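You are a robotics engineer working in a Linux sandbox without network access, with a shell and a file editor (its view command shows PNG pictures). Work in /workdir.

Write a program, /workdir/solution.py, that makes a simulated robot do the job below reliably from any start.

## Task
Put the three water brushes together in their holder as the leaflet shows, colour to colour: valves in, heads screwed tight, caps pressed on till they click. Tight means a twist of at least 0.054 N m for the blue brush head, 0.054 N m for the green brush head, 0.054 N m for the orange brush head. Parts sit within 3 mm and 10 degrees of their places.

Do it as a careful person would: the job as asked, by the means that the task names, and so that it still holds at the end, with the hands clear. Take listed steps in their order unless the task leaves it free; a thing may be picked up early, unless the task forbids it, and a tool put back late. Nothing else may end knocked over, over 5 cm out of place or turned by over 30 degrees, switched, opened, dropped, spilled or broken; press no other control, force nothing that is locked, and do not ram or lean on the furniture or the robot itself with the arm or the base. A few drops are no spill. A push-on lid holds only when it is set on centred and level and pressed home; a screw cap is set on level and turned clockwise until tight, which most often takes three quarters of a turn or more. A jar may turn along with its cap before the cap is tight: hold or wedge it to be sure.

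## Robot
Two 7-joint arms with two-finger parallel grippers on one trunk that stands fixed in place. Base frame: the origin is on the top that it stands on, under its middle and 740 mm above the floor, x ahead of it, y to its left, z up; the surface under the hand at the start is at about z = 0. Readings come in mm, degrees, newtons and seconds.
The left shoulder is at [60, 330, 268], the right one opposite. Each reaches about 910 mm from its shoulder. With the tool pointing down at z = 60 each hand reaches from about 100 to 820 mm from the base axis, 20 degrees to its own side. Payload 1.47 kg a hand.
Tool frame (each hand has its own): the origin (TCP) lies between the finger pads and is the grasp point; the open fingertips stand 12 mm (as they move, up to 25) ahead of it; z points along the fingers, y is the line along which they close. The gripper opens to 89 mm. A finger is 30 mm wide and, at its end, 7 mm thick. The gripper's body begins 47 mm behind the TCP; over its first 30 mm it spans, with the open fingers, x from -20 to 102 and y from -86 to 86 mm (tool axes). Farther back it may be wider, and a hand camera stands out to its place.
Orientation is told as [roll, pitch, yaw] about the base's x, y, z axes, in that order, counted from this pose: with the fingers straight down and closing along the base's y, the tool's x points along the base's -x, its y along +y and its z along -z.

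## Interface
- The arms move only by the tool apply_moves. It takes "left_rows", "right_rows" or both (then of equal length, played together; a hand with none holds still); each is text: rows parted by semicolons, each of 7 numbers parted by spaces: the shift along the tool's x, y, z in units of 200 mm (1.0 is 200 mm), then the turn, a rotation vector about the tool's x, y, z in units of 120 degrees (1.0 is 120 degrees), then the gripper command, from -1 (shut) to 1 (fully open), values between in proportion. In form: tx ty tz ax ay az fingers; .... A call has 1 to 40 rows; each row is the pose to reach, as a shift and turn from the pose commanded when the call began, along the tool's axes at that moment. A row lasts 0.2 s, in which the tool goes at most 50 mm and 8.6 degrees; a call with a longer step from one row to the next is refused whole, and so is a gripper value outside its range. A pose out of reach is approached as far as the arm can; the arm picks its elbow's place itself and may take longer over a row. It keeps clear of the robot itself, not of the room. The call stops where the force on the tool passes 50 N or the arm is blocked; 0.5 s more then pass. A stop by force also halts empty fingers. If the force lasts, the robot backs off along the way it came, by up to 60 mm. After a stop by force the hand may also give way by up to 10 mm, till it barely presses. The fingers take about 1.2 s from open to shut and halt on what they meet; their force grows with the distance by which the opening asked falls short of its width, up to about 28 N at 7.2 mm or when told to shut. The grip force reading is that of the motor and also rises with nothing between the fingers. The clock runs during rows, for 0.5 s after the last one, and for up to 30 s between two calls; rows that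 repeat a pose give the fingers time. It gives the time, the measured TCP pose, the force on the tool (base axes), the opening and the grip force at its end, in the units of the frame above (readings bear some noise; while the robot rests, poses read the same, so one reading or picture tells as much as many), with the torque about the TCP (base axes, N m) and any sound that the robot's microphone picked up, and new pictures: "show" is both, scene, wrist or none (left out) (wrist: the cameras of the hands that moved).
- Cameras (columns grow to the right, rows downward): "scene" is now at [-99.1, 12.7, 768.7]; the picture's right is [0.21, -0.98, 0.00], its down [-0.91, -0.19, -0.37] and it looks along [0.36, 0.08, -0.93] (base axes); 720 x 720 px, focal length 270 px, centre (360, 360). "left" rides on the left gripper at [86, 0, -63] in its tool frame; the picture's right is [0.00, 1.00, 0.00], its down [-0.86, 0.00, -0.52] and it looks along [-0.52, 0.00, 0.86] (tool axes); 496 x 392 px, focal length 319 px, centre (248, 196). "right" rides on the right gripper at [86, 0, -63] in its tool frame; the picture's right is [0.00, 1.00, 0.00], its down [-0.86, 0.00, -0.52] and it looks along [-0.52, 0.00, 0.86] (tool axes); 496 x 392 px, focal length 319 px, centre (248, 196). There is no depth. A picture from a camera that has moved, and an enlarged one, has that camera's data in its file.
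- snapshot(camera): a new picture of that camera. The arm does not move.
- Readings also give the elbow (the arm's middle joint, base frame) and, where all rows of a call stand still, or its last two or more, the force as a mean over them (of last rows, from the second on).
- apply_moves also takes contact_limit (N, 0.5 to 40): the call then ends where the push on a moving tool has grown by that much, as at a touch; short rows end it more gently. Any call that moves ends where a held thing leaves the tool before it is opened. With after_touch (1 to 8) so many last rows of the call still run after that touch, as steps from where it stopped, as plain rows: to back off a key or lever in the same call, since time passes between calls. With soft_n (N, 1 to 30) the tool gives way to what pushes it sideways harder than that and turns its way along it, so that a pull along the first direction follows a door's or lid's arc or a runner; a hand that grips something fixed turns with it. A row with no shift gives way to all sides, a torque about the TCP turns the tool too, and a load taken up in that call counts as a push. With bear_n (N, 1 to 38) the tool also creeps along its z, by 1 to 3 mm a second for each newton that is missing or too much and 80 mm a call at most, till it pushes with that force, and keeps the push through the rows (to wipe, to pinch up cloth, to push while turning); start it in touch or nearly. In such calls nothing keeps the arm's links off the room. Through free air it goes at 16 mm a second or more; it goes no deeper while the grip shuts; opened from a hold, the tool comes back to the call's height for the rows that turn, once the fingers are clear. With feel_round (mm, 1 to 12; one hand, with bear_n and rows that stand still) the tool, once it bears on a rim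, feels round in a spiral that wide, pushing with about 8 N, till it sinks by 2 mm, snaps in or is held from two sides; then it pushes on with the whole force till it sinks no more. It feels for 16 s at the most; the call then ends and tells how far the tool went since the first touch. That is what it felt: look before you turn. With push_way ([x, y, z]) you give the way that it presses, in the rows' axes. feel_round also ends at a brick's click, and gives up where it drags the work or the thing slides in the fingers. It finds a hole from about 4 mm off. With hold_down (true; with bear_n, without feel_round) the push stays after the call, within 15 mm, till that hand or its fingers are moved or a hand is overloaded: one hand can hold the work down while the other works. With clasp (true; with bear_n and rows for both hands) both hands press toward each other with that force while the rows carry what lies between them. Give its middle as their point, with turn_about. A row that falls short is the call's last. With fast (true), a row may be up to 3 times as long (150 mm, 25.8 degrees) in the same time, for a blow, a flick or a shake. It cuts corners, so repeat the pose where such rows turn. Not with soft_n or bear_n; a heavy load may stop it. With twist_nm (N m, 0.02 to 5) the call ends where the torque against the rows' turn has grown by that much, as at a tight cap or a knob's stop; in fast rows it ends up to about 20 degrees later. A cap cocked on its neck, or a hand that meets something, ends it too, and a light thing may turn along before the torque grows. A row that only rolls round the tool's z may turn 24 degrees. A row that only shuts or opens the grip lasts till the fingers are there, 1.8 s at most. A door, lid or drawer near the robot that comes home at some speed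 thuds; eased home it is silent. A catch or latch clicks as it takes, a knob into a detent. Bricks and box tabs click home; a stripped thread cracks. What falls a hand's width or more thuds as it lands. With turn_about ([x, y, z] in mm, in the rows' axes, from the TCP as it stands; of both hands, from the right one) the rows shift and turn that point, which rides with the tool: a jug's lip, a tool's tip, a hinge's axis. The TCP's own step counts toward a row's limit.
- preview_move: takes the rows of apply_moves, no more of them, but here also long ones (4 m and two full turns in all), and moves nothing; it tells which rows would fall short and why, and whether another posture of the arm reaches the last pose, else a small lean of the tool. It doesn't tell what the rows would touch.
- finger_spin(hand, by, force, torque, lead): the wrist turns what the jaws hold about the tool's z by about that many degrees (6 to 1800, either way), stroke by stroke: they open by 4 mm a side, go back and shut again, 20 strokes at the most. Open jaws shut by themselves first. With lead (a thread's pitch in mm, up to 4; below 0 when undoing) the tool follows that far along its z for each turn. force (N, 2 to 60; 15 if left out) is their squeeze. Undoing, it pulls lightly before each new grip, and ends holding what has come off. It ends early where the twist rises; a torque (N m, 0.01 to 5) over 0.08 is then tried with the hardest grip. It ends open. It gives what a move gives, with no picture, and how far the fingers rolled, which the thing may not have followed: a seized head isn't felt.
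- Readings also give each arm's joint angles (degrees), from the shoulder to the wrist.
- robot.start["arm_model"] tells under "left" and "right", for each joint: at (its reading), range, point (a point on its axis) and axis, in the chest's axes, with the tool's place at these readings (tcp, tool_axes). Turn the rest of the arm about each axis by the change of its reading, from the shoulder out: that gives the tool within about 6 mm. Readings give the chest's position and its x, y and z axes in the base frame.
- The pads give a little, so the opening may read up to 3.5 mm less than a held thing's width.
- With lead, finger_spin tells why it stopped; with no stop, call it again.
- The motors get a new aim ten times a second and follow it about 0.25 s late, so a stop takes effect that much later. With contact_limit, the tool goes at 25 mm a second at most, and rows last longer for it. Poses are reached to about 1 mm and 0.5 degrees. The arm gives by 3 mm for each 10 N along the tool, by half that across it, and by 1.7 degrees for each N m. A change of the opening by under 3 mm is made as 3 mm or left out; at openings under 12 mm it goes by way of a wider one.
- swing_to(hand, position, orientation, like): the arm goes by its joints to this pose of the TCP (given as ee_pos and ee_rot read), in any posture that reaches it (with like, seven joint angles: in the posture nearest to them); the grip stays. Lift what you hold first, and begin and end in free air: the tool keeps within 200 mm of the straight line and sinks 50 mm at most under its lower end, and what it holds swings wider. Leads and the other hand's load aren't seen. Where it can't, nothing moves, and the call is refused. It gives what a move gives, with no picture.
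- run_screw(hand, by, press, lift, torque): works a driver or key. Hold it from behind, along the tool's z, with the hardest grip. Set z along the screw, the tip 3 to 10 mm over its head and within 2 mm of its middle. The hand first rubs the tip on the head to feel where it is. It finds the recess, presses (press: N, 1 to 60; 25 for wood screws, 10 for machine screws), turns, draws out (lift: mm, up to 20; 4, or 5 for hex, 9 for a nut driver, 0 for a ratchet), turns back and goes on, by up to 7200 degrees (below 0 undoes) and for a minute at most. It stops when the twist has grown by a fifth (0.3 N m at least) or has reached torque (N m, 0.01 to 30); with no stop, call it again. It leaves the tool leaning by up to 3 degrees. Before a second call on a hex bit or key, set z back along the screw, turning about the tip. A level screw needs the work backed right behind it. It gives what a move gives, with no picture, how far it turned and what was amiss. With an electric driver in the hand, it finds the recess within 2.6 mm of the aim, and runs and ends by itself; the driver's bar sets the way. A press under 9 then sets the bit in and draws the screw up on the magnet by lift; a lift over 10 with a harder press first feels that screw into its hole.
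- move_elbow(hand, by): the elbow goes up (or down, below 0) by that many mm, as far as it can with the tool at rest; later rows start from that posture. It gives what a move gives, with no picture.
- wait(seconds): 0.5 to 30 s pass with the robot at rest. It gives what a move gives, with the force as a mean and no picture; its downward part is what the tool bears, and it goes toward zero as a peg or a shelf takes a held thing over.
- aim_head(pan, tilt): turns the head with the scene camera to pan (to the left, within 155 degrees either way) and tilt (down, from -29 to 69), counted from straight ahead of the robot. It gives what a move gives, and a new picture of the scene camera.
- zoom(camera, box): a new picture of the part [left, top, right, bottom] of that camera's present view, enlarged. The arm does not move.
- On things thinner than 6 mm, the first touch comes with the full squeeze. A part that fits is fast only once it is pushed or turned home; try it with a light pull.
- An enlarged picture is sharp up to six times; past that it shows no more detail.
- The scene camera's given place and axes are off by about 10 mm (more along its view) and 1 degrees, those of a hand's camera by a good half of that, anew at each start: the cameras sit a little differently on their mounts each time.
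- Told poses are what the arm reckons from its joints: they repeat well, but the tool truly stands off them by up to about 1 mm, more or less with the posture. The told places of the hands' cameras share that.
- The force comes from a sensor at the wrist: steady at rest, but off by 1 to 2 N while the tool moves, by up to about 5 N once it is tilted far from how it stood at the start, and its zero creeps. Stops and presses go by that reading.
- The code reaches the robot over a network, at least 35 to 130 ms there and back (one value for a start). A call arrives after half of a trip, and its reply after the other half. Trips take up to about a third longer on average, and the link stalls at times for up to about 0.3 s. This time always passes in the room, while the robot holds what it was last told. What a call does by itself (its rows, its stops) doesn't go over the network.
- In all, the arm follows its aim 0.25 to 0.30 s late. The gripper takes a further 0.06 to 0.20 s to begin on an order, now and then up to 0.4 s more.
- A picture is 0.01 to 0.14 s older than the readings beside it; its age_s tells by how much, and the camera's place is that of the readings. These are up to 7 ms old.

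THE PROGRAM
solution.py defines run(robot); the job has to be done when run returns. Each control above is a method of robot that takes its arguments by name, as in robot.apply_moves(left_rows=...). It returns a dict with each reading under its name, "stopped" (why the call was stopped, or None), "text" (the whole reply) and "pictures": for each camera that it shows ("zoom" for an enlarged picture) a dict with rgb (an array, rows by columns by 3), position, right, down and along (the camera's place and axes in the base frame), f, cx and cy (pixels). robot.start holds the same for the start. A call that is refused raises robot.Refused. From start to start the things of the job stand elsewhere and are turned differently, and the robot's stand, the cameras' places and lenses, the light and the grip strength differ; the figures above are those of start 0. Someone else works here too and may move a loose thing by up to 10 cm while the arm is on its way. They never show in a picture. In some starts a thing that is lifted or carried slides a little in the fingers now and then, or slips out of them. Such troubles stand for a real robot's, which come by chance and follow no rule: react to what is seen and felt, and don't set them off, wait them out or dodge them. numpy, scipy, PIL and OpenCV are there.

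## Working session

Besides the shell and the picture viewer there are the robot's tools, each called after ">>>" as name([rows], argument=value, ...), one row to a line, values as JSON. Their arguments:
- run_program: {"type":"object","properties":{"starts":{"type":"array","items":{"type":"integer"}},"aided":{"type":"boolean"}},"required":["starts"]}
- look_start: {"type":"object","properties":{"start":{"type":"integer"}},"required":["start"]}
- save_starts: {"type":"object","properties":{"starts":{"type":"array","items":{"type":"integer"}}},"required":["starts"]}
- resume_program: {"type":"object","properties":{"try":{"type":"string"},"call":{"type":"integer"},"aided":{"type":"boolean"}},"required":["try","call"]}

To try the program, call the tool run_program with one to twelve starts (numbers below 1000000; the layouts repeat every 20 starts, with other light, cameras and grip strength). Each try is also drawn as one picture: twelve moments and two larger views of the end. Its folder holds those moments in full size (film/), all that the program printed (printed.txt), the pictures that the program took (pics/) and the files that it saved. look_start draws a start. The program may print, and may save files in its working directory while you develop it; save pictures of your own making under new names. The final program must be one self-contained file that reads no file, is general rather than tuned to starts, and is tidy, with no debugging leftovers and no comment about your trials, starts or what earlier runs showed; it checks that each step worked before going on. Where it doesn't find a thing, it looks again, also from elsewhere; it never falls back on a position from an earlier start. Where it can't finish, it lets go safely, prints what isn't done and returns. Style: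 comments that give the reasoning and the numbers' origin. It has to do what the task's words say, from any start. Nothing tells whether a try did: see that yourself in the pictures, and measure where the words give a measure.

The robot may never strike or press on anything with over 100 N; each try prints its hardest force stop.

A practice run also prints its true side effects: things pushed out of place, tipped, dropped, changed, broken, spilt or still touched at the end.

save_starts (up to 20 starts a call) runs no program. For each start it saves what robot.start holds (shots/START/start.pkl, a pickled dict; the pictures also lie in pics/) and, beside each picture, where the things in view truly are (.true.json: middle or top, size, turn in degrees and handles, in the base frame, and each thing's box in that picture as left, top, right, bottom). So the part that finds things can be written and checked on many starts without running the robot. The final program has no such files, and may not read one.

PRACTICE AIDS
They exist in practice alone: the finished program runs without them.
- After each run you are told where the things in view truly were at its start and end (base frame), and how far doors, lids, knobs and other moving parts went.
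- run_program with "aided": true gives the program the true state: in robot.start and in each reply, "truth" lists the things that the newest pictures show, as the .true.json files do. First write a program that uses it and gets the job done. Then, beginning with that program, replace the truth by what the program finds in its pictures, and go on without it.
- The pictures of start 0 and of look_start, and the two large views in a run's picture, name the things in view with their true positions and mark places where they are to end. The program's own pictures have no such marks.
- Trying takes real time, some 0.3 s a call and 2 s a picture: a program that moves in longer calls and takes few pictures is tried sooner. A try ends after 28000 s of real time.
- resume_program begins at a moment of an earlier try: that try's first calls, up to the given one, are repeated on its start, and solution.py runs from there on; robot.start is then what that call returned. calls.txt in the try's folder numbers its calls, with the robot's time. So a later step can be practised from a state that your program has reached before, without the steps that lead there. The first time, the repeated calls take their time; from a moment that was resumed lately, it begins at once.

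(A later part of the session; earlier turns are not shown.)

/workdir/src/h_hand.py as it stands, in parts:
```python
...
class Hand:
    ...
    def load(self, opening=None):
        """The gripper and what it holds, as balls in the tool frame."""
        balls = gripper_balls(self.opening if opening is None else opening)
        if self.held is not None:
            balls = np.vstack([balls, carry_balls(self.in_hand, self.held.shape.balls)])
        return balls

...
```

```bash
cd /workdir; cat > dev/t30.py <<'EOF'
import sys,pickle,numpy as np
run,a,b=sys.argv[1],int(sys.argv[2]),int(sys.argv[3]); pat=sys.argv[4].split(',')
f=open(f'runs/{run}/calls.pkl','rb'); n=-1
while True:
    try: c=pickle.load(f)
    except Exception: break
    n+=1
    if n<a: continue
    if n>b: break
    if isinstance(c[2],dict):
        ts=[t for t in (c[2].get('truth') or []) if any(p in t['name'] for p in pat)]
        if ts: print(n,c[0],[{k:v for k,v in t.items() if k not in('box','size')} for t in ts])
        if len(sys.argv)>5 and c[0]=='apply_moves': print(n,c[2]['stopped'],{k:v[-80:] if isinstance(v,str) else v for k,v in c[1].items()})
EOF
python dev/t30.py 024_start28 494 506 'orange' x | cut -c1-900; echo; python dev/t30.py 024_start29 280 330 'orange,valve' | cut -c1-900
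```

```text
494 apply_moves [{'name': 'orange brush barrel', 'centre': [315.0, 32.0, 56.0], 'yaw': 0.0, 'tilt': 0, 'foot_top_z': [7.0, 104.0]}, {'name': 'orange brush head', 'centre': [316.0, 33.0, 160.0], 'yaw': -151.0, 'tilt': 0, 'foot_top_z': [133.0, 188.0]}, {'name': 'orange brush cap', 'centre': [383.0, -22.0, 10.0], 'yaw': -29.0, 'tilt': 90, 'foot_top_z': [0.0, 20.0]}]
494 None {'right_rows': '00 -0.00000 -1.00000;0.06147 -0.00586 0.03646 -0.00000 0.00000 -0.00000 -1.00000', 'contact_limit': 5}
495 swing_to [{'name': 'orange brush barrel', 'centre': [315.0, 32.0, 56.0], 'yaw': 0.0, 'tilt': 0, 'foot_top_z': [7.0, 104.0]}, {'name': 'orange brush head', 'centre': [316.0, 33.0, 161.0], 'yaw': -151.0, 'tilt': 0, 'foot_top_z': [133.0, 188.0]}, {'name': 'orange brush cap', 'centre': [383.0, -22.0, 10.0], 'yaw': -29.0, 'tilt': 90, 'foot_top_z': [0.0, 20.0]}]
496 apply_moves [{'name': 'orange brush barrel', 'centre': [315.0, 32.0, 56.0], 'yaw': 0.0, 'tilt': 0, 'foot_top_z': [7.0, 104.0]}, {'name': 'orange brush head', 'centre': [316.0, 33.0, 161.0], 'yaw': -151.0, 'tilt': 0, 'foot_top_z': [133.0, 188.0]}, {'name': 'orange brush cap', 'centre': [383.0, -22.0, 10.0], 'yaw': -29.0, 'tilt': 90, 'foot_top_z': [0.0, 20.0]}]
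496 None {'left_rows': '00000 -0.00000 1.00000;0.10259 0.00145 0.17168 -0.00000 0.00000 -0.00000 1.00000'}
497 zoom [{'name': 'orange brush barrel', 'centre': [315.0, 32.0, 56.0], 'yaw': 0.0, 'tilt': 0, 'foot_top_z': [7.0, 104.0]}, {'name': 'orange brush head', 'centre': [316.0, 33.0, 161.0], 'yaw': -151.0, 'tilt': 0, 'foot_top_z': [133.0, 188.0]}, {'name': 'orange brush cap', 'centre': [383.0, -22.0, 10.0], 'yaw': -29.0, 'tilt': 90, 'foot_top_z': [0.0, 20.0]}]
498 zoom [{'name': 'orange brush barrel', 'centre': [315.0, 32.0, 56.0], 'yaw': 0.0, 'tilt': 0, 'foot_top_z': [7.0, 104.0]}, {'name': 'orange brush head', 'centre': [316.0, 33.0, 161.0], 'yaw': -151.0, 'tilt': 0, 'foot_top_z': [133.0, 188.0]}, {'name': 'orange brush cap', 'centre': [383.0, -22.0, 10.0], 'yaw': -29.0, 'tilt': 90, 'foot_top_z': [0.0, 20.0]}]
499 apply_moves [{'name': 'orange brush barrel', 'centre': [315.0, 32.0, 56.0], 'yaw': 0.0, 'tilt': 0, 'foot_top_z': [7.0, 104.0]}, {'name': 'orange brush head', 'centre': [316.0, 33.0, 148.0], 'yaw': -151.0, 'tilt': 1, 'foot_top_z': [120.0, 175.0]}, {'name': 'orange brush cap', 'centre': [383.0, -22.0, 10.0], 'yaw': -29.0, 'tilt': 90, 'foot_top_z': [0.0, 20.0]}]
499 None {'right_rows': '00427 0.00334 -1.00000;0.05266 0.00079 0.03212 -0.00184 0.00427 0.00334 -1.00000'}
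500 zoom [{'name': 'orange brush barrel', 'centre': [315.0, 32.0, 56.0], 'yaw': 0.0, 'tilt': 0, 'foot_top_z': [7.0, 104.0]}, {'name': 'orange brush head', 'centre': [316.0, 33.0, 148.0], 'yaw': -151.0, 'tilt': 1, 'foot_top_z': [120.0, 175.0]}, {'name': 'orange brush cap', 'centre': [383.0, -22.0, 10.0], 'yaw': -29.0, 'tilt': 90, 'foot_top_z': [0.0, 20.0]}]
501 zoom [{'name': 'orange brush barrel', 'centre': [315.0, 32.0, 56.0], 'yaw': 0.0, 'tilt': 0, 'foot_top_z': [7.0, 104.0]}, {'name': 'orange brush head', 'centre': [316.0, 33.0, 148.0], 'yaw': -151.0, 'tilt': 1, 'foot_top_z': [120.0, 176.0]}, {'name': 'orange brush cap', 'centre': [383.0, -22.0, 10.0], 'yaw': -29.0, 'tilt': 90, 'foot_top_z': [0.0, 20.0]}]
502 apply_moves [{'name': 'orange brush barrel', 'centre': [315.0, 32.0, 56.0], 'yaw': 0.0, 'tilt': 0, 'foot_top_z': [7.0, 104.0]}, {'name': 'orange brush head', 'centre': [316.0, 33.0, 143.0], 'yaw': -151.0, 'tilt': 2, 'foot_top_z': [115.0, 171.0]}, {'name': 'orange brush cap', 'centre': [383.0, -22.0, 10.0], 'yaw': -29.0, 'tilt': 90, 'foot_top_z': [0.0, 20.0]}]
502 None {'right_rows': '1791 0.00293 -1.00000;0.02591 0.00017 0.01802 -0.00170 -0.01791 0.00293 -1.00000'}
503 apply_moves [{'name': 'orange brush barrel', 'centre': [315.0, 32.0, 55.0], 'yaw': 0.0, 'tilt': 0, 'foot_top_z': [7.0, 104.0]}, {'name': 'orange brush head', 'centre': [316.0, 33.0, 132.0], 'yaw': -151.0, 'tilt': 2, 'foot_top_z': [104.0, 160.0]}, {'name': 'orange brush cap', 'centre': [383.0, -22.0, 10.0], 'yaw': -29.0, 'tilt': 90, 'foot_top_z': [0.0, 20.0]}]
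503 stopped in row 12 (right hand): the force on the tool changed by as much as was asked; the commanded pose now lies on the row's line, as far along as the tool got {'right_rows': '00 -0.00000 -1.00000;0.10332 -0.00177 0.05593 0.00000 -0.00000 -0.00000 -1.00000', 'contact_limit': 4.5}
504 apply_moves [{'name': 'orange brush barrel', 'centre': [315.0, 32.0, 56.0], 'yaw': 0.0, 'tilt': 0, 'foot_top_z': [7.0, 104.0]}, {'name': 'orange brush head', 'centre': [317.0, 32.0, 134.0], 'yaw': -151.0, 'tilt': 2, 'foot_top_z': [106.0, 162.0]}, {'name': 'orange brush cap', 'centre': [383.0, -22.0, 10.0], 'yaw': -29.0, 'tilt': 90, 'foot_top_z': [0.0, 20.0]}]
504 None {'right_rows': '0 -0.00000 -1.00000;-0.00713 0.00015 -0.00784 0.00000 -0.00000 -0.00000 -1.00000'}
505 apply_moves [{'name': 'orange brush barrel', 'centre': [315.0, 32.0, 55.0], 'yaw': 0.0, 'tilt': 0, 'foot_top_z': [7.0, 104.0]}, {'name': 'orange brush head', 'centre': [317.0, 32.0, 132.0], 'yaw': -151.0, 'tilt': 2, 'foot_top_z': [104.0, 159.0]}, {'name': 'orange brush cap', 'centre': [383.0, -22.0, 10.0], 'yaw': -29.0, 'tilt': 90, 'foot_top_z': [0.0, 20.0]}]
505 stopped in row 5 (right hand): the force on the tool changed by as much as was asked; the commanded pose now lies on the row's line, as far along as the tool got {'right_rows': '00 -0.00000 -1.00000;0.06728 -0.00115 0.03642 0.00000 -0.00000 -0.00000 -1.00000', 'contact_limit': 4.5}
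506 apply_moves [{'name': 'orange brush barrel', 'centre': [315.0, 33.0, 56.0], 'yaw': 0.0, 'tilt': 1, 'foot_top_z': [7.0, 104.0]}, {'name': 'orange brush head', 'centre': [316.0, 34.0, 134.0], 'yaw': -151.0, 'tilt': 2, 'foot_top_z': [106.0, 161.0]}, {'name': 'orange brush cap', 'centre': [383.0, -22.0, 10.0], 'yaw': -29.0, 'tilt': 90, 'foot_top_z': [0.0, 20.0]}]
506 None {'right_rows': '00 -0.00000 -1.00000;-0.01213 0.00015 0.00140 0.00000 -0.00000 -0.00000 -1.00000'}

280 swing_to [{'name': 'flow valve', 'centre': [366.0, 85.0, 132.0], 'yaw': 34.0, 'tilt': 2, 'foot_top_z': [123.0, 142.0]}, {'name': 'flow valve', 'centre': [451.0, 155.0, 9.0], 'yaw': -87.0, 'tilt': 0, 'foot_top_z': [0.0, 18.0]}, {'name': 'orange brush barrel', 'centre': [365.0, 82.0, 56.0], 'yaw': 0.0, 'tilt': 0, 'foot_top_z': [7.0, 104.0]}, {'name': 'flow valve', 'centre': [359.0, 31.0, 12.0], 'yaw': 168.0, 'tilt': 0, 'foot_top_z': [3.0, 21.0]}, {'name': 'orange brush head', 'centre': [354.0, -186.0, 8.0], 'yaw': -135.0, 'tilt': 98, 'foot_top_z': [-5.0, 22.0]}, {'name': 'orange brush cap', 'centre': [239.0, 201.0, 10.0], 'yaw': -83.0, 'tilt': 90, 'foot_top_z': [0.0, 20.0]}]
281 swing_to [{'name': 'flow valve', 'centre': [366.0, 85.0, 132.0], 'yaw': 34.0, 'tilt': 2, 'foot_top_z': [123.0, 142.0]}, {'name': 'flow valve', 'centre': [451.0, 155.0, 9.0], 'yaw': -87.0, 'tilt': 0, 'foot_top_z': [0.0, 18.0]}, {'name': 'orange brush barrel', 'centre': [365.0, 82.0, 56.0], 'yaw': 0.0, 'tilt': 0, 'foot_top_z': [7.0, 104.0]}, {'name': 'flow valve', 'centre': [359.0, 31.0, 12.0], 'yaw': 168.0, 'tilt': 0, 'foot_top_z': [3.0, 21.0]}, {'name': 'orange brush head', 'centre': [354.0, -186.0, 8.0], 'yaw': -135.0, 'tilt': 98, 'foot_top_z': [-5.0, 22.0]}, {'name': 'orange brush cap', 'centre': [239.0, 201.0, 10.0], 'yaw': -83.0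, 'tilt': 90, 'foot_top_z': [0.0, 20.0]}]
282 swing_to [{'name': 'flow valve', 'centre': [366.0, 85.0, 132.0], 'yaw': 34.0, 'tilt': 2, 'foot_top_z': [123.0, 142.0]}, {'name': 'flow valve', 'centre': [451.0, 155.0, 9.0], 'yaw': -87.0, 'tilt': 0, 'foot_top_z': [0.0, 18.0]}, {'name': 'orange brush barrel', 'centre': [365.0, 82.0, 56.0], 'yaw': 0.0, 'tilt': 0, 'foot_top_z': [7.0, 104.0]}, {'name': 'flow valve', 'centre': [359.0, 31.0, 12.0], 'yaw': 168.0, 'tilt': 0, 'foot_top_z': [3.0, 21.0]}, {'name': 'orange brush head', 'centre': [354.0, -186.0, 8.0], 'yaw': -135.0, 'tilt': 98, 'foot_top_z': [-5.0, 22.0]}, {'name': 'orange brush cap', 'centre': [239.0, 201.0, 10.0], 'yaw': -83.0, 'tilt': 90, 'foot_top_z': [0.0, 20.0]}]
283 zoom [{'name': 'flow valve', 'centre': [366.0, 85.0, 132.0], 'yaw': 34.0, 'tilt': 2, 'foot_top_z': [123.0, 142.0]}, {'name': 'flow valve', 'centre': [451.0, 155.0, 9.0], 'yaw': -87.0, 'tilt': 0, 'foot_top_z': [0.0, 18.0]}, {'name': 'orange brush barrel', 'centre': [365.0, 82.0, 56.0], 'yaw': 0.0, 'tilt': 0, 'foot_top_z': [7.0, 104.0]}, {'name': 'flow valve', 'centre': [359.0, 31.0, 12.0], 'yaw': 168.0, 'tilt': 0, 'foot_top_z': [3.0, 21.0]}, {'name': 'orange brush head', 'centre': [354.0, -186.0, 8.0], 'yaw': -135.0, 'tilt': 98, 'foot_top_z': [-5.0, 22.0]}, {'name': 'orange brush cap', 'centre': [239.0, 201.0, 10.0], 'yaw': -83.0, 'tilt': 90, 'foot_top_z': [0.0, 20.0]}]
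284 zoom [{'name': 'flow valve', 'centre': [366.0, 85.0, 132.0], 'yaw': 34.0, 'tilt': 2, 'foot_top_z': [123.0, 142.0]}, {'name': 'flow valve', 'centre': [451.0, 155.0, 9.0], 'yaw': -87.0, 'tilt': 0, 'foot_top_z': [0.0, 18.0]}, {'name': 'orange brush barrel', 'centre': [365.0, 82.0, 56.0], 'yaw': 0.0, 'tilt': 0, 'foot_top_z': [7.0, 104.0]}, {'name': 'flow valve', 'centre': [359.0, 31.0, 12.0], 'yaw': 168.0, 'tilt': 0, 'foot_top_z': [3.0, 21.0]}, {'name': 'orange brush head', 'centre': [354.0, -186.0, 8.0], 'yaw': -135.0, 'tilt': 98, 'foot_top_z': [-5.0, 22.0]}, {'name': 'orange brush cap', 'centre': [239.0, 201.0, 10.0], 'yaw': -83.0, 'tilt': 90, 'foot_top_z': [0.0, 20.0]}]
285 apply_moves [{'name': 'flow valve', 'centre': [365.0, 86.0, 121.0], 'yaw': 34.0, 'tilt': 2, 'foot_top_z': [111.0, 130.0]}, {'name': 'flow valve', 'centre': [451.0, 155.0, 9.0], 'yaw': -87.0, 'tilt': 0, 'foot_top_z': [0.0, 18.0]}, {'name': 'orange brush barrel', 'centre': [365.0, 82.0, 56.0], 'yaw': 0.0, 'tilt': 0, 'foot_top_z': [7.0, 104.0]}, {'name': 'flow valve', 'centre': [359.0, 31.0, 12.0], 'yaw': 168.0, 'tilt': 0, 'foot_top_z': [3.0, 21.0]}, {'name': 'orange brush head', 'centre': [354.0, -186.0, 8.0], 'yaw': -135.0, 'tilt': 98, 'foot_top_z': [-5.0, 22.0]}, {'name': 'orange brush cap', 'centre': [239.0, 201.0, 10.0], 'yaw': -83.0, 'tilt': 90, 'foot_top_z': [0.0, 20.0]}]
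286 zoom [{'name': 'flow valve', 'centre': [365.0, 86.0, 121.0], 'yaw': 34.0, 'tilt': 2, 'foot_top_z': [111.0, 130.0]}, {'name': 'flow valve', 'centre': [451.0, 155.0, 9.0], 'yaw': -87.0, 'tilt': 0, 'foot_top_z': [0.0, 18.0]}, {'name': 'orange brush barrel', 'centre': [365.0, 82.0, 56.0], 'yaw': 0.0, 'tilt': 0, 'foot_top_z': [7.0, 104.0]}, {'name': 'flow valve', 'centre': [359.0, 31.0, 12.0], 'yaw': 168.0, 'tilt': 0, 'foot_top_z': [3.0, 21.0]}, {'name': 'orange brush head', 'centre': [354.0, -186.0, 8.0], 'yaw': -135.0, 'tilt': 98, 'foot_top_z': [-5.0, 22.0]}, {'name': 'orange brush cap', 'centre': [239.0, 201.0, 10.0], 'yaw': -83.0, 'tilt': 90, 'foot_top_z': [0.0, 20.0]}]
287 zoom [{'name': 'flow valve', 'centre': [365.0, 86.0, 121.0], 'yaw': 34.0, 'tilt': 2, 'foot_top_z': [111.0, 130.0]}, {'name': 'flow valve', 'centre': [451.0, 155.0, 9.0], 'yaw': -87.0, 'tilt': 0, 'foot_top_z': [0.0, 18.0]}, {'name': 'orange brush barrel', 'centre': [365.0, 82.0, 56.0], 'yaw': 0.0, 'tilt': 0, 'foot_top_z': [7.0, 104.0]}, {'name': 'flow valve', 'centre': [359.0, 31.0, 12.0], 'yaw': 168.0, 'tilt': 0, 'foot_top_z': [3.0, 21.0]}, {'name': 'orange brush head', 'centre': [354.0, -186.0, 8.0], 'yaw': -135.0, 'tilt': 98, 'foot_top_z': [-5.0, 22.0]}, {'name': 'orange brush cap', 'centre': [239.0, 201.0, 10.0], 'yaw': -83.0, 'tilt': 90, 'foot_top_z': [0.0, 20.0]}]
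288 apply_moves [{'name': 'flow valve', 'centre': [365.0, 84.0, 116.0], 'yaw': 34.0, 'tilt': 2, 'foot_top_z': [107.0, 125.0]}, {'name': 'flow valve', 'centre': [451.0, 155.0, 9.0], 'yaw': -87.0, 'tilt': 0, 'foot_top_z': [0.0, 18.0]}, {'name': 'orange brush barrel', 'centre': [365.0, 82.0, 56.0], 'yaw': 0.0, 'tilt': 0, 'foot_top_z': [7.0, 104.0]}, {'name': 'flow valve', 'centre': [359.0, 31.0, 12.0], 'yaw': 168.0, 'tilt': 0, 'foot_top_z': [3.0, 21.0]}, {'name': 'orange brush head', 'centre': [354.0, -186.0, 8.0], 'yaw': -135.0, 'tilt': 98, 'foot_top_z': [-5.0, 22.0]}, {'name': 'orange brush cap', 'centre': [239.0, 201.0, 10.0], 'yaw': -83.0, 'tilt': 90, 'foot_top_z': [0.0, 20.0]}]
289 apply_moves [{'name': 'flow valve', 'centre': [365.0, 84.0, 113.0], 'yaw': 34.0, 'tilt': 2, 'foot_top_z': [104.0, 122.0]}, {'name': 'flow valve', 'centre': [451.0, 155.0, 9.0], 'yaw': -87.0, 'tilt': 0, 'foot_top_z': [0.0, 18.0]}, {'name': 'orange brush barrel', 'centre': [365.0, 82.0, 56.0], 'yaw': 0.0, 'tilt': 0, 'foot_top_z': [7.0, 104.0]}, {'name': 'flow valve', 'centre': [359.0, 31.0, 12.0], 'yaw': 168.0, 'tilt': 0, 'foot_top_z': [3.0, 21.0]}, {'name': 'orange brush head', 'centre': [354.0, -186.0, 8.0], 'yaw': -135.0, 'tilt': 98, 'foot_top_z': [-5.0, 22.0]}, {'name': 'orange brush cap', 'centre': [239.0, 201.0, 10.0], 'yaw': -83.0, 'tilt': 90, 'foot_top_z': [0.0, 20.0]}]
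290 apply_moves [{'name': 'flow valve', 'centre': [366.0, 84.0, 115.0], 'yaw': 34.0, 'tilt': 2, 'foot_top_z': [106.0, 124.0]}, {'name': 'flow valve', 'centre': [451.0, 155.0, 9.0], 'yaw': -87.0, 'tilt': 0, 'foot_top_z': [0.0, 18.0]}, {'name': 'orange brush barrel', 'centre': [365.0, 82.0, 56.0], 'yaw': 0.0, 'tilt': 0, 'foot_top_z': [7.0, 104.0]}, {'name': 'flow valve', 'centre': [359.0, 31.0, 12.0], 'yaw': 168.0, 'tilt': 0, 'foot_top_z': [3.0, 21.0]}, {'name': 'orange brush head', 'centre': [354.0, -186.0, 8.0], 'yaw': -135.0, 'tilt': 98, 'foot_top_z': [-5.0, 22.0]}, {'name': 'orange brush cap', 'centre': [239.0, 201.0, 10.0], 'yaw': -83.0, 'tilt': 90, 'foot_top_z': [0.0, 20.0]}]
291 apply_moves [{'name': 'flow valve', 'centre': [366.0, 84.0, 113.0], 'yaw': 34.0, 'tilt': 2, 'foot_top_z': [104.0, 122.0]}, {'name': 'flow valve', 'centre': [451.0, 155.0, 9.0], 'yaw': -87.0, 'tilt': 0, 'foot_top_z': [0.0, 18.0]}, {'name': 'orange brush barrel', 'centre': [365.0, 82.0, 56.0], 'yaw': 0.0, 'tilt': 0, 'foot_top_z': [7.0, 104.0]}, {'name': 'flow valve', 'centre': [359.0, 31.0, 12.0], 'yaw': 168.0, 'tilt': 0, 'foot_top_z': [3.0, 21.0]}, {'name': 'orange brush head', 'centre': [354.0, -186.0, 8.0], 'yaw': -135.0, 'tilt': 98, 'foot_top_z': [-5.0, 22.0]}, {'name': 'orange brush cap', 'centre': [239.0, 201.0, 10.0], 'yaw': -83.0, 'tilt': 90, 'foot_top_z': [0.0, 20.0]}]
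292 apply_moves [{'name': 'flow valve', 'centre': [365.0, 85.0, 115.0], 'yaw': 34.0, 'tilt': 2, 'foot_top_z': [106.0, 124.0]}, {'name': 'flow valve', 'centre': [451.0, 155.0, 9.0], 'yaw': -87.0, 'tilt': 0, 'foot_top_z': [0.0, 18.0]}, {'name': 'orange brush barrel', 'centre': [365.0, 82.0, 56.0], 'yaw': 0.0, 'tilt': 0, 'foot_top_z': [7.0, 104.0]}, {'name': 'flow valve', 'centre': [359.0, 31.0, 12.0], 'yaw': 168.0, 'tilt': 0, 'foot_top_z': [3.0, 21.0]}, {'name': 'orange brush head', 'centre': [354.0, -186.0, 8.0], 'yaw': -135.0, 'tilt': 98, 'foot_top_z': [-5.0, 22.0]}, {'name': 'orange brush cap', 'centre': [239.0, 201.0, 10.0], 'yaw': -83.0, 'tilt': 90, 'foot_top_z': [0.0, 20.0]}]
293 apply_moves [{'name': 'flow valve', 'centre': [365.0, 85.0, 113.0], 'yaw': 34.0, 'tilt': 2, 'foot_top_z': [104.0, 122.0]}, {'name': 'flow valve', 'centre': [451.0, 155.0, 9.0], 'yaw': -87.0, 'tilt': 0, 'foot_top_z': [0.0, 18.0]}, {'name': 'orange brush barrel', 'centre': [365.0, 82.0, 56.0], 'yaw': 0.0, 'tilt': 0, 'foot_top_z': [7.0, 104.0]}, {'name': 'flow valve', 'centre': [359.0, 31.0, 12.0], 'yaw': 168.0, 'tilt': 0, 'foot_top_z': [3.0, 21.0]}, {'name': 'orange brush head', 'centre': [354.0, -186.0, 8.0], 'yaw': -135.0, 'tilt': 98, 'foot_top_z': [-5.0, 22.0]}, {'name': 'orange brush cap', 'centre': [239.0, 201.0, 10.0], 'yaw': -83.0, 'tilt': 90, 'foot_top_z': [0.0, 20.0]}]
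< truncated lines 37-53 >
...lve', 'centre': [365.0, 86.0, 115.0], 'yaw': 34.0, 'tilt': 2, 'foot_top_z': [106.0, 124.0]}, {'name': 'flow valve', 'centre': [451.0, 155.0, 9.0], 'yaw': -87.0, 'tilt': 0, 'foot_top_z': [0.0, 18.0]}, {'name': 'orange brush barrel', 'centre': [365.0, 82.0, 56.0], 'yaw': 0.0, 'tilt': 0, 'foot_top_z': [7.0, 104.0]}, {'name': 'flow valve', 'centre': [359.0, 31.0, 12.0], 'yaw': 168.0, 'tilt': 0, 'foot_top_z': [3.0, 21.0]}, {'name': 'orange brush head', 'centre': [354.0, -186.0, 8.0], 'yaw': -135.0, 'tilt': 98, 'foot_top_z': [-5.0, 22.0]}, {'name': 'orange brush cap', 'centre': [239.0, 201.0, 10.0], 'yaw': -83.0, 'tilt': 90, 'foot_top_z': [0.0, 20.0]}]
311 apply_moves [{'name': 'flow valve', 'centre': [365.0, 86.0, 113.0], 'yaw': 34.0, 'tilt': 2, 'foot_top_z': [104.0, 122.0]}, {'name': 'flow valve', 'centre': [451.0, 155.0, 9.0], 'yaw': -87.0, 'tilt': 0, 'foot_top_z': [0.0, 18.0]}, {'name': 'orange brush barrel', 'centre': [365.0, 82.0, 56.0], 'yaw': 0.0, 'tilt': 0, 'foot_top_z': [7.0, 104.0]}, {'name': 'flow valve', 'centre': [359.0, 31.0, 12.0], 'yaw': 168.0, 'tilt': 0, 'foot_top_z': [3.0, 21.0]}, {'name': 'orange brush head', 'centre': [354.0, -186.0, 8.0], 'yaw': -135.0, 'tilt': 98, 'foot_top_z': [-5.0, 22.0]}, {'name': 'orange brush cap', 'centre': [239.0, 201.0, 10.0], 'yaw': -83.0, 'tilt': 90, 'foot_top_z': [0.0, 20.0]}]
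312 apply_moves [{'name': 'flow valve', 'centre': [366.0, 84.0, 115.0], 'yaw': 34.0, 'tilt': 2, 'foot_top_z': [106.0, 124.0]}, {'name': 'flow valve', 'centre': [451.0, 155.0, 9.0], 'yaw': -87.0, 'tilt': 0, 'foot_top_z': [0.0, 18.0]}, {'name': 'orange brush barrel', 'centre': [365.0, 82.0, 56.0], 'yaw': 0.0, 'tilt': 0, 'foot_top_z': [7.0, 104.0]}, {'name': 'flow valve', 'centre': [359.0, 31.0, 12.0], 'yaw': 168.0, 'tilt': 0, 'foot_top_z': [3.0, 21.0]}, {'name': 'orange brush head', 'centre': [354.0, -186.0, 8.0], 'yaw': -135.0, 'tilt': 98, 'foot_top_z': [-5.0, 22.0]}, {'name': 'orange brush cap', 'centre': [239.0, 201.0, 10.0], 'yaw': -83.0, 'tilt': 90, 'foot_top_z': [0.0, 20.0]}]
313 apply_moves [{'name': 'flow valve', 'centre': [366.0, 84.0, 113.0], 'yaw': 34.0, 'tilt': 2, 'foot_top_z': [104.0, 122.0]}, {'name': 'flow valve', 'centre': [451.0, 155.0, 9.0], 'yaw': -87.0, 'tilt': 0, 'foot_top_z': [0.0, 18.0]}, {'name': 'orange brush barrel', 'centre': [365.0, 82.0, 56.0], 'yaw': 0.0, 'tilt': 0, 'foot_top_z': [7.0, 104.0]}, {'name': 'flow valve', 'centre': [359.0, 31.0, 12.0], 'yaw': 168.0, 'tilt': 0, 'foot_top_z': [3.0, 21.0]}, {'name': 'orange brush head', 'centre': [354.0, -186.0, 8.0], 'yaw': -135.0, 'tilt': 98, 'foot_top_z': [-5.0, 22.0]}, {'name': 'orange brush cap', 'centre': [239.0, 201.0, 10.0], 'yaw': -83.0, 'tilt': 90, 'foot_top_z': [0.0, 20.0]}]
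314 apply_moves [{'name': 'flow valve', 'centre': [367.0, 84.0, 115.0], 'yaw': 34.0, 'tilt': 2, 'foot_top_z': [106.0, 124.0]}, {'name': 'flow valve', 'centre': [451.0, 155.0, 9.0], 'yaw': -87.0, 'tilt': 0, 'foot_top_z': [0.0, 18.0]}, {'name': 'orange brush barrel', 'centre': [365.0, 82.0, 56.0], 'yaw': 0.0, 'tilt': 0, 'foot_top_z': [7.0, 104.0]}, {'name': 'flow valve', 'centre': [359.0, 31.0, 12.0], 'yaw': 168.0, 'tilt': 0, 'foot_top_z': [3.0, 21.0]}, {'name': 'orange brush head', 'centre': [354.0, -186.0, 8.0], 'yaw': -135.0, 'tilt': 98, 'foot_top_z': [-5.0, 22.0]}, {'name': 'orange brush cap', 'centre': [239.0, 201.0, 10.0], 'yaw': -83.0, 'tilt': 90, 'foot_top_z': [0.0, 20.0]}]
315 apply_moves [{'name': 'flow valve', 'centre': [367.0, 84.0, 113.0], 'yaw': 34.0, 'tilt': 2, 'foot_top_z': [104.0, 122.0]}, {'name': 'flow valve', 'centre': [451.0, 155.0, 9.0], 'yaw': -87.0, 'tilt': 0, 'foot_top_z': [0.0, 18.0]}, {'name': 'orange brush barrel', 'centre': [365.0, 82.0, 56.0], 'yaw': 0.0, 'tilt': 0, 'foot_top_z': [7.0, 104.0]}, {'name': 'flow valve', 'centre': [359.0, 31.0, 12.0], 'yaw': 168.0, 'tilt': 0, 'foot_top_z': [3.0, 21.0]}, {'name': 'orange brush head', 'centre': [354.0, -186.0, 8.0], 'yaw': -135.0, 'tilt': 98, 'foot_top_z': [-5.0, 22.0]}, {'name': 'orange brush cap', 'centre': [239.0, 201.0, 10.0], 'yaw': -83.0, 'tilt': 90, 'foot_top_z': [0.0, 20.0]}]
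316 apply_moves [{'name': 'flow valve', 'centre': [364.0, 86.0, 114.0], 'yaw': 34.0, 'tilt': 2, 'foot_top_z': [105.0, 124.0]}, {'name': 'flow valve', 'centre': [451.0, 155.0, 9.0], 'yaw': -87.0, 'tilt': 0, 'foot_top_z': [0.0, 18.0]}, {'name': 'orange brush barrel', 'centre': [365.0, 82.0, 56.0], 'yaw': 0.0, 'tilt': 0, 'foot_top_z': [7.0, 104.0]}, {'name': 'flow valve', 'centre': [359.0, 31.0, 12.0], 'yaw': 168.0, 'tilt': 0, 'foot_top_z': [3.0, 21.0]}, {'name': 'orange brush head', 'centre': [354.0, -186.0, 8.0], 'yaw': -135.0, 'tilt': 98, 'foot_top_z': [-5.0, 22.0]}, {'name': 'orange brush cap', 'centre': [239.0, 201.0, 10.0], 'yaw': -83.0, 'tilt': 90, 'foot_top_z': [0.0, 20.0]}]
317 apply_moves [{'name': 'flow valve', 'centre': [364.0, 86.0, 113.0], 'yaw': 34.0, 'tilt': 2, 'foot_top_z': [104.0, 122.0]}, {'name': 'flow valve', 'centre': [451.0, 155.0, 9.0], 'yaw': -87.0, 'tilt': 0, 'foot_top_z': [0.0, 18.0]}, {'name': 'orange brush barrel', 'centre': [365.0, 82.0, 56.0], 'yaw': 0.0, 'tilt': 0, 'foot_top_z': [7.0, 104.0]}, {'name': 'flow valve', 'centre': [359.0, 31.0, 12.0], 'yaw': 168.0, 'tilt': 0, 'foot_top_z': [3.0, 21.0]}, {'name': 'orange brush head', 'centre': [354.0, -186.0, 8.0], 'yaw': -135.0, 'tilt': 98, 'foot_top_z': [-5.0, 22.0]}, {'name': 'orange brush cap', 'centre': [239.0, 201.0, 10.0], 'yaw': -83.0, 'tilt': 90, 'foot_top_z': [0.0, 20.0]}]
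318 apply_moves [{'name': 'flow valve', 'centre': [367.0, 86.0, 115.0], 'yaw': 34.0, 'tilt': 2, 'foot_top_z': [106.0, 124.0]}, {'name': 'flow valve', 'centre': [451.0, 155.0, 9.0], 'yaw': -87.0, 'tilt': 0, 'foot_top_z': [0.0, 18.0]}, {'name': 'orange brush barrel', 'centre': [365.0, 82.0, 56.0], 'yaw': 0.0, 'tilt': 0, 'foot_top_z': [7.0, 104.0]}, {'name': 'flow valve', 'centre': [359.0, 31.0, 12.0], 'yaw': 168.0, 'tilt': 0, 'foot_top_z': [3.0, 21.0]}, {'name': 'orange brush head', 'centre': [354.0, -186.0, 8.0], 'yaw': -135.0, 'tilt': 98, 'foot_top_z': [-5.0, 22.0]}, {'name': 'orange brush cap', 'centre': [239.0, 201.0, 10.0], 'yaw': -83.0, 'tilt': 90, 'foot_top_z': [0.0, 20.0]}]
319 apply_moves [{'name': 'flow valve', 'centre': [368.0, 85.0, 113.0], 'yaw': 34.0, 'tilt': 2, 'foot_top_z': [104.0, 122.0]}, {'name': 'flow valve', 'centre': [451.0, 155.0, 9.0], 'yaw': -87.0, 'tilt': 0, 'foot_top_z': [0.0, 18.0]}, {'name': 'orange brush barrel', 'centre': [365.0, 82.0, 56.0], 'yaw': 0.0, 'tilt': 0, 'foot_top_z': [7.0, 104.0]}, {'name': 'flow valve', 'centre': [359.0, 31.0, 12.0], 'yaw': 168.0, 'tilt': 0, 'foot_top_z': [3.0, 21.0]}, {'name': 'orange brush head', 'centre': [354.0, -186.0, 8.0], 'yaw': -135.0, 'tilt': 98, 'foot_top_z': [-5.0, 22.0]}, {'name': 'orange brush cap', 'centre': [239.0, 201.0, 10.0], 'yaw': -83.0, 'tilt': 90, 'foot_top_z': [0.0, 20.0]}]
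320 apply_moves [{'name': 'flow valve', 'centre': [364.0, 85.0, 115.0], 'yaw': 34.0, 'tilt': 2, 'foot_top_z': [106.0, 125.0]}, {'name': 'flow valve', 'centre': [451.0, 155.0, 9.0], 'yaw': -87.0, 'tilt': 0, 'foot_top_z': [0.0, 18.0]}, {'name': 'orange brush barrel', 'centre': [365.0, 82.0, 56.0], 'yaw': 0.0, 'tilt': 0, 'foot_top_z': [7.0, 104.0]}, {'name': 'flow valve', 'centre': [359.0, 31.0, 12.0], 'yaw': 168.0, 'tilt': 0, 'foot_top_z': [3.0, 21.0]}, {'name': 'orange brush head', 'centre': [354.0, -186.0, 8.0], 'yaw': -135.0, 'tilt': 98, 'foot_top_z': [-5.0, 22.0]}, {'name': 'orange brush cap', 'centre': [239.0, 201.0, 10.0], 'yaw': -83.0, 'tilt': 90, 'foot_top_z': [0.0, 20.0]}]
321 apply_moves [{'name': 'flow valve', 'centre': [365.0, 85.0, 113.0], 'yaw': 34.0, 'tilt': 2, 'foot_top_z': [104.0, 122.0]}, {'name': 'flow valve', 'centre': [451.0, 155.0, 9.0], 'yaw': -87.0, 'tilt': 0, 'foot_top_z': [0.0, 18.0]}, {'name': 'orange brush barrel', 'centre': [365.0, 82.0, 56.0], 'yaw': 0.0, 'tilt': 0, 'foot_top_z': [7.0, 104.0]}, {'name': 'flow valve', 'centre': [359.0, 31.0, 12.0], 'yaw': 168.0, 'tilt': 0, 'foot_top_z': [3.0, 21.0]}, {'name': 'orange brush head', 'centre': [354.0, -186.0, 8.0], 'yaw': -135.0, 'tilt': 98, 'foot_top_z': [-5.0, 22.0]}, {'name': 'orange brush cap', 'centre': [239.0, 201.0, 10.0], 'yaw': -83.0, 'tilt': 90, 'foot_top_z': [0.0, 20.0]}]
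322 apply_moves [{'name': 'flow valve', 'centre': [365.0, 87.0, 115.0], 'yaw': 34.0, 'tilt': 2, 'foot_top_z': [106.0, 124.0]}, {'name': 'flow valve', 'centre': [451.0, 155.0, 9.0], 'yaw': -87.0, 'tilt': 0, 'foot_top_z': [0.0, 18.0]}, {'name': 'orange brush barrel', 'centre': [365.0, 82.0, 56.0], 'yaw': 0.0, 'tilt': 0, 'foot_top_z': [7.0, 104.0]}, {'name': 'flow valve', 'centre': [359.0, 31.0, 12.0], 'yaw': 168.0, 'tilt': 0, 'foot_top_z': [3.0, 21.0]}, {'name': 'orange brush head', 'centre': [354.0, -186.0, 8.0], 'yaw': -135.0, 'tilt': 98, 'foot_top_z': [-5.0, 22.0]}, {'name': 'orange brush cap', 'centre': [239.0, 201.0, 10.0], 'yaw': -83.0, 'tilt': 90, 'foot_top_z': [0.0, 20.0]}]
323 apply_moves [{'name': 'flow valve', 'centre': [366.0, 87.0, 113.0], 'yaw': 34.0, 'tilt': 2, 'foot_top_z': [104.0, 122.0]}, {'name': 'flow valve', 'centre': [451.0, 155.0, 9.0], 'yaw': -87.0, 'tilt': 0, 'foot_top_z': [0.0, 18.0]}, {'name': 'orange brush barrel', 'centre': [365.0, 82.0, 56.0], 'yaw': 0.0, 'tilt': 0, 'foot_top_z': [7.0, 104.0]}, {'name': 'flow valve', 'centre': [359.0, 31.0, 12.0], 'yaw': 168.0, 'tilt': 0, 'foot_top_z': [3.0, 21.0]}, {'name': 'orange brush head', 'centre': [354.0, -186.0, 8.0], 'yaw': -135.0, 'tilt': 98, 'foot_top_z': [-5.0, 22.0]}, {'name': 'orange brush cap', 'centre': [239.0, 201.0, 10.0], 'yaw': -83.0, 'tilt': 90, 'foot_top_z': [0.0, 20.0]}]
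324 apply_moves [{'name': 'flow valve', 'centre': [366.0, 84.0, 115.0], 'yaw': 34.0, 'tilt': 2, 'foot_top_z': [106.0, 124.0]}, {'name': 'flow valve', 'centre': [451.0, 155.0, 9.0], 'yaw': -87.0, 'tilt': 0, 'foot_top_z': [0.0, 18.0]}, {'name': 'orange brush barrel', 'centre': [365.0, 82.0, 56.0], 'yaw': 0.0, 'tilt': 0, 'foot_top_z': [7.0, 104.0]}, {'name': 'flow valve', 'centre': [359.0, 31.0, 12.0], 'yaw': 168.0, 'tilt': 0, 'foot_top_z': [3.0, 21.0]}, {'name': 'orange brush head', 'centre': [354.0, -186.0, 8.0], 'yaw': -135.0, 'tilt': 98, 'foot_top_z': [-5.0, 22.0]}, {'name': 'orange brush cap', 'centre': [239.0, 201.0, 10.0], 'yaw': -83.0, 'tilt': 90, 'foot_top_z': [0.0, 20.0]}]
325 apply_moves [{'name': 'flow valve', 'centre': [366.0, 83.0, 113.0], 'yaw': 34.0, 'tilt': 2, 'foot_top_z': [104.0, 122.0]}, {'name': 'flow valve', 'centre': [451.0, 155.0, 9.0], 'yaw': -87.0, 'tilt': 0, 'foot_top_z': [0.0, 18.0]}, {'name': 'orange brush barrel', 'centre': [365.0, 82.0, 56.0], 'yaw': 0.0, 'tilt': 0, 'foot_top_z': [7.0, 104.0]}, {'name': 'flow valve', 'centre': [359.0, 31.0, 12.0], 'yaw': 168.0, 'tilt': 0, 'foot_top_z': [3.0, 21.0]}, {'name': 'orange brush head', 'centre': [354.0, -186.0, 8.0], 'yaw': -135.0, 'tilt': 98, 'foot_top_z': [-5.0, 22.0]}, {'name': 'orange brush cap', 'centre': [239.0, 201.0, 10.0], 'yaw': -83.0, 'tilt': 90, 'foot_top_z': [0.0, 20.0]}]
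326 apply_moves [{'name': 'flow valve', 'centre': [365.0, 85.0, 120.0], 'yaw': 34.0, 'tilt': 2, 'foot_top_z': [111.0, 130.0]}, {'name': 'flow valve', 'centre': [451.0, 155.0, 9.0], 'yaw': -87.0, 'tilt': 0, 'foot_top_z': [0.0, 18.0]}, {'name': 'orange brush barrel', 'centre': [365.0, 82.0, 56.0], 'yaw': 0.0, 'tilt': 0, 'foot_top_z': [7.0, 104.0]}, {'name': 'flow valve', 'centre': [359.0, 31.0, 12.0], 'yaw': 168.0, 'tilt': 0, 'foot_top_z': [3.0, 21.0]}, {'name': 'orange brush head', 'centre': [354.0, -186.0, 8.0], 'yaw': -135.0, 'tilt': 98, 'foot_top_z': [-5.0, 22.0]}, {'name': 'orange brush cap', 'centre': [239.0, 201.0, 10.0], 'yaw': -83.0, 'tilt': 90, 'foot_top_z': [0.0, 20.0]}]
327 zoom [{'name': 'flow valve', 'centre': [365.0, 85.0, 120.0], 'yaw': 34.0, 'tilt': 2, 'foot_top_z': [111.0, 130.0]}, {'name': 'flow valve', 'centre': [451.0, 155.0, 9.0], 'yaw': -87.0, 'tilt': 0, 'foot_top_z': [0.0, 18.0]}, {'name': 'orange brush barrel', 'centre': [365.0, 82.0, 56.0], 'yaw': 0.0, 'tilt': 0, 'foot_top_z': [7.0, 104.0]}, {'name': 'flow valve', 'centre': [359.0, 31.0, 12.0], 'yaw': 168.0, 'tilt': 0, 'foot_top_z': [3.0, 21.0]}, {'name': 'orange brush head', 'centre': [354.0, -186.0, 8.0], 'yaw': -135.0, 'tilt': 98, 'foot_top_z': [-5.0, 22.0]}, {'name': 'orange brush cap', 'centre': [239.0, 201.0, 10.0], 'yaw': -83.0, 'tilt': 90, 'foot_top_z': [0.0, 20.0]}]
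328 zoom [{'name': 'flow valve', 'centre': [366.0, 85.0, 120.0], 'yaw': 34.0, 'tilt': 2, 'foot_top_z': [111.0, 129.0]}, {'name': 'flow valve', 'centre': [451.0, 155.0, 9.0], 'yaw': -87.0, 'tilt': 0, 'foot_top_z': [0.0, 18.0]}, {'name': 'orange brush barrel', 'centre': [365.0, 82.0, 56.0], 'yaw': 0.0, 'tilt': 0, 'foot_top_z': [7.0, 104.0]}, {'name': 'flow valve', 'centre': [359.0, 31.0, 12.0], 'yaw': 168.0, 'tilt': 0, 'foot_top_z': [3.0, 21.0]}, {'name': 'orange brush head', 'centre': [354.0, -186.0, 8.0], 'yaw': -135.0, 'tilt': 98, 'foot_top_z': [-5.0, 22.0]}, {'name': 'orange brush cap', 'centre': [239.0, 201.0, 10.0], 'yaw': -83.0, 'tilt': 90, 'foot_top_z': [0.0, 20.0]}]
329 apply_moves [{'name': 'flow valve', 'centre': [366.0, 84.0, 115.0], 'yaw': 34.0, 'tilt': 2, 'foot_top_z': [106.0, 125.0]}, {'name': 'flow valve', 'centre': [451.0, 155.0, 9.0], 'yaw': -87.0, 'tilt': 0, 'foot_top_z': [0.0, 18.0]}, {'name': 'orange brush barrel', 'centre': [365.0, 82.0, 56.0], 'yaw': 0.0, 'tilt': 0, 'foot_top_z': [7.0, 104.0]}, {'name': 'flow valve', 'centre': [359.0, 31.0, 12.0], 'yaw': 168.0, 'tilt': 0, 'foot_top_z': [3.0, 21.0]}, {'name': 'orange brush head', 'centre': [354.0, -186.0, 8.0], 'yaw': -135.0, 'tilt': 98, 'foot_top_z': [-5.0, 22.0]}, {'name': 'orange brush cap', 'centre': [239.0, 201.0, 10.0], 'yaw': -83.0, 'tilt': 90, 'foot_top_z': [0.0, 20.0]}]
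330 apply_moves [{'name': 'flow valve', 'centre': [367.0, 84.0, 113.0], 'yaw': 34.0, 'tilt': 2, 'foot_top_z': [104.0, 122.0]}, {'name': 'flow valve', 'centre': [451.0, 155.0, 9.0], 'yaw': -87.0, 'tilt': 0, 'foot_top_z': [0.0, 18.0]}, {'name': 'orange brush barrel', 'centre': [365.0, 82.0, 56.0], 'yaw': 0.0, 'tilt': 0, 'foot_top_z': [7.0, 104.0]}, {'name': 'flow valve', 'centre': [359.0, 31.0, 12.0], 'yaw': 168.0, 'tilt': 0, 'foot_top_z': [3.0, 21.0]}, {'name': 'orange brush head', 'centre': [354.0, -186.0, 8.0], 'yaw': -135.0, 'tilt': 98, 'foot_top_z': [-5.0, 22.0]}, {'name': 'orange brush cap', 'centre': [239.0, 201.0, 10.0], 'yaw': -83.0, 'tilt': 90, 'foot_top_z': [0.0, 20.0]}]
```

```bash
cd /workdir; grep -n "^\* \(in hand\|stack\|look\) orange head" runs/024_start28/log.txt | head -20 | cut -c1-170; grep -n "^\* \(in hand\|stack\|look\) valve of the orange" runs/024_start29/log.txt | head -22 | cut -c1-170
```

```text
111:* look orange head support=[0.82] moved=[-0.97, 0.48, -0.53] turned=[0.49, -0.27, -0.0]
556:* look orange head support=[0.86] moved=[-1.14, 0.23, 0.39] turned=[0.64, -0.01, 0.0]
571:* stack orange head by=right support=0.63 moved=[0.94, 0.72, 0.71] turned=[-0.8, 0.88, 1.8]
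576:* stack orange head by=right support=0.66 moved=[-0.08, -0.04, 0.07] turned=[-0.02, 0.03, 0.03]
578:* stack orange head by=left support=0.74 moved=[-0.12, -0.38, 0.2] turned=[0.4, -0.33, 3.96]
579:* in hand orange head n=2 support=0.61 moved=[0.11, 0.22, 0.59] turned=[0.46, 0.51, 0.01]
582:* stack orange head by=right support=0.69 moved=[-0.08, -0.02, -0.02] turned=[-0.01, 0.03, 0.09]
584:* stack orange head by=left support=0.76 moved=[0.04, -0.29, -0.94] turned=[0.01, 0.24, 3.48]
585:* in hand orange head n=2 support=0.5 moved=[1.13, 0.13, 0.52] turned=[0.41, -2.15, 0.02]
659:* look orange head support=[0.82] moved=[-0.76, 0.23, 0.12] turned=[0.06, 0.78, -0.0]
674:* stack orange head by=right support=0.68 moved=[0.18, 0.11, 0.97] turned=[-0.83, 0.76, 2.56]
679:* stack orange head by=right support=0.65 moved=[0.02, 0.07, -0.19] turned=[-0.0, 0.01, 0.13]
681:* stack orange head by=left support=0.78 moved=[-0.68, 0.08, -0.29] turned=[0.1, -0.09, 2.87]
682:* in hand orange head n=2 support=0.6 moved=[0.35, 0.24, 0.04] turned=[0.51, -0.35, 0.0]
685:* stack orange head by=right support=0.7 moved=[-0.06, -0.01, -0.07] turned=[-0.01, 0.03, -0.0]
687:* stack orange head by=left support=0.74 moved=[-0.29, 0.05, -0.83] turned=[0.28, -0.06, 2.06]
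688:* in hand orange head n=2 support=0.53 moved=[0.44, 0.12, 0.49] turned=[0.37, -1.63, 0.02]
309:* look valve of the orange brush support=[0.62, 0.28] moved=[-2.51, -0.15, -0.03] turned=[0.74, -0.46, -0.0]
323:* stack valve of the orange brush by=left support=0.62 moved=[-0.41, 2.41, -0.65] turned=[-0.04, 0.08, -3.18]
329:* stack valve of the orange brush by=left support=0.56 moved=[-0.23, -0.1, 0.07] turned=[-0.0, 0.02, -0.09]
331:* stack valve of the orange brush by=right support=0.8 moved=[1.58, -3.36, -0.12] turned=[0.11, -0.29, 4.64]
332:* in hand valve of the orange brush n=2 support=0.75 moved=[1.47, 0.33, -0.41] turned=[0.55, -0.68, 0.01]
335:* stack valve of the orange brush by=left support=0.59 moved=[-0.49, -0.46, -0.03] turned=[0.01, 0.01, -0.25]
337:* stack valve of the orange brush by=right support=0.86 moved=[0.87, -3.61, 0.66] turned=[-0.05, -0.11, 6.78]
338:* in hand valve of the orange brush n=2 support=0.68 moved=[-0.64, 0.03, -0.12] turned=[0.32, -0.27, 0.0]
398:* stack valve of the orange brush by=left support=0.64 moved=[-0.32, -0.39, -0.11] turned=[0.03, -0.02, -0.14]
400:* stack valve of the orange brush by=right support=0.77 moved=[1.37, -3.53, 0.83] turned=[-0.03, -0.05, 6.67]
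401:* in hand valve of the orange brush n=2 support=0.65 moved=[-0.61, -0.07, -0.01] turned=[0.09, -0.83, 0.0]
458:* look valve of the orange brush support=[0.66, 0.3] moved=[-0.01, -0.02, 0.09] turned=[1.57, -0.21, -0.0]
471:* stack valve of the orange brush by=left support=0.66 moved=[-0.75, -0.96, -0.87] turned=[-0.28, -0.05, -1.8]
479:* stack valve of the orange brush by=left support=0.69 moved=[-0.2, 0.07, 0.26] turned=[0.03, -0.0, -0.18]
481:* stack valve of the orange brush by=right support=0.78 moved=[2.27, -0.44, -0.28] turned=[0.43, -0.02, 3.6]
482:* in hand valve of the orange brush n=2 support=0.78 moved=[-1.28, -0.1, -0.87] turned=[-0.25, 1.38, 0.01]
485:* stack valve of the orange brush by=left support=0.63 moved=[-0.18, -0.07, -0.01] turned=[0.02, -0.0, -0.11]
487:* stack valve of the orange brush by=right support=0.84 moved=[2.34, -0.45, -0.14] turned=[0.27, 0.08, 4.75]
488:* in hand valve of the orange brush n=2 support=0.81 moved=[0.06, -0.01, 0.07] turned=[-0.07, -0.13, 0.0]
```

```bash
cd /workdir; cat dev/cases.py | head -40; export OMP_NUM_THREADS=1; python dev/cases.py 024_start29 'stack valve of the orange' 0 3 | cut -c1-200
```

```text
exec(open('/workdir/dev/data.py').read())
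import types
class Run:
    def __init__(s,name):
        s.dir=glob.glob(f'/workdir/runs/{name}')[0]; s.calls=[]; s.cases=[]
        for fn,out in (('calls.pkl',s.calls),('cases.pkl',s.cases)):
            with open(f'{s.dir}/{fn}','rb') as f:
                while True:
                    try: out.append(pickle.load(f))
                    except Exception: break
    def picture(s,d):
        p=dict(list(s.calls[d['call']][2]['pictures'].values())[0]); p['rgb']=cv2.imdecode(p['rgb'],1)
        q=Picture(p,types.SimpleNamespace(camera_place=lambda t:t,name=d['hand'],camera_error=d['err'],table_tint=d['tint'],opening=0,screens=lambda own=0:d['screens'],other=types.SimpleNamespace(screens=lambda:([],np.zeros((0,4)))))); q.told=d['told']; q.tool=d['tool']; q.call=d['call']
        return q
    def world(s,c):
        w=World(); w.boxes,w.holder=c['boxes'],c['holder']; w.floor=0
        for k,col,pose_,seated in c['parts']:
            p=Part(k,col); p.pose,p.seated=pose_,seated; w.parts.append(p)
        return w
    def truth(s,call): return s.calls[call][2].get('truth')
def drawn(p,model,place,hidden=None,text='',size=(372,294)):
    im=p.rgb.clip(0,255).astype(np.uint8).copy()
    sg=Sighting(outline_of(**model),place,p,0.5,hidden)
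    for _,pts,_ in outline_of(**model)(place,p):
        for a in p.project(carry(place,pts)): cv2.circle(im,(int(round(a[0])),int(round(a[1]))),1,(255,255,0),-1)
    for a,u in zip(p.project(carry(place,sg.points)),sg.sure/(1+(sg.misses(place)/1.5)**4) if len(sg.sure) else []): cv2.circle(im,(int(round(a[0])),int(round(a[1]))),1,(0,255,255) if u>.5 else (255,0,255),-1)
    cv2.putText(im,text,(4,18),0,0.6,(255,255,255),3);cv2.putText(im,text,(4,18),0,0.6,(0,0,0),1)
    return cv2.resize(im,size,interpolation=cv2.INTER_AREA)
def show(run,c,which=None,n=None,size=(372,294)):
    f=max(c['fits'],key=lambda f:f['support']) if which is None else c['fits'][which]; w=run.world(c); col=[x for x in COLOURS if x in c['what']]
    return [drawn(run.picture(d),f['model'],f['place'],functools.partial(w.hidden,without=w.brush(col[0]) if col and 'in hand' not in c['what'] else ()),f"{c['call']} {c['what'].replace('of the ','')[:26]} {f['support']:.2f}",size) for d in f['pics'][:n]]
if __name__=='__main__' and os.sys.argv[0].endswith('cases.py'):
    import sys,re
    run=Run(sys.argv[1]); a,b=(int(sys.argv[3]),int(sys.argv[4])) if len(sys.argv)>4 else (0,9999); n=int(sys.argv[5]) if len(sys.argv)>5 else None
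    ims=[im for c in run.cases if re.search(sys.argv[2],c['what']) and a<=c['call']<=b and c['fits'] for im in show(run,c,n=n)]
    sheet(ims[:20],4); print(len(ims))Traceback (most recent call last):
  File "/workdir/dev/cases.py", line 36, in <module>
    sheet(ims[:20],4); print(len(ims))
    ~~~~~^^^^^^^^^^^^
  File "<string>", line 56, in sheet
IndexError: list index out of range
```

```bash
cd /workdir; export OMP_NUM_THREADS=1; python dev/cases.py 024_start29 '(stack|in hand) valve of the orange' 270 288 | cut -c1-200
```

```text
10
```

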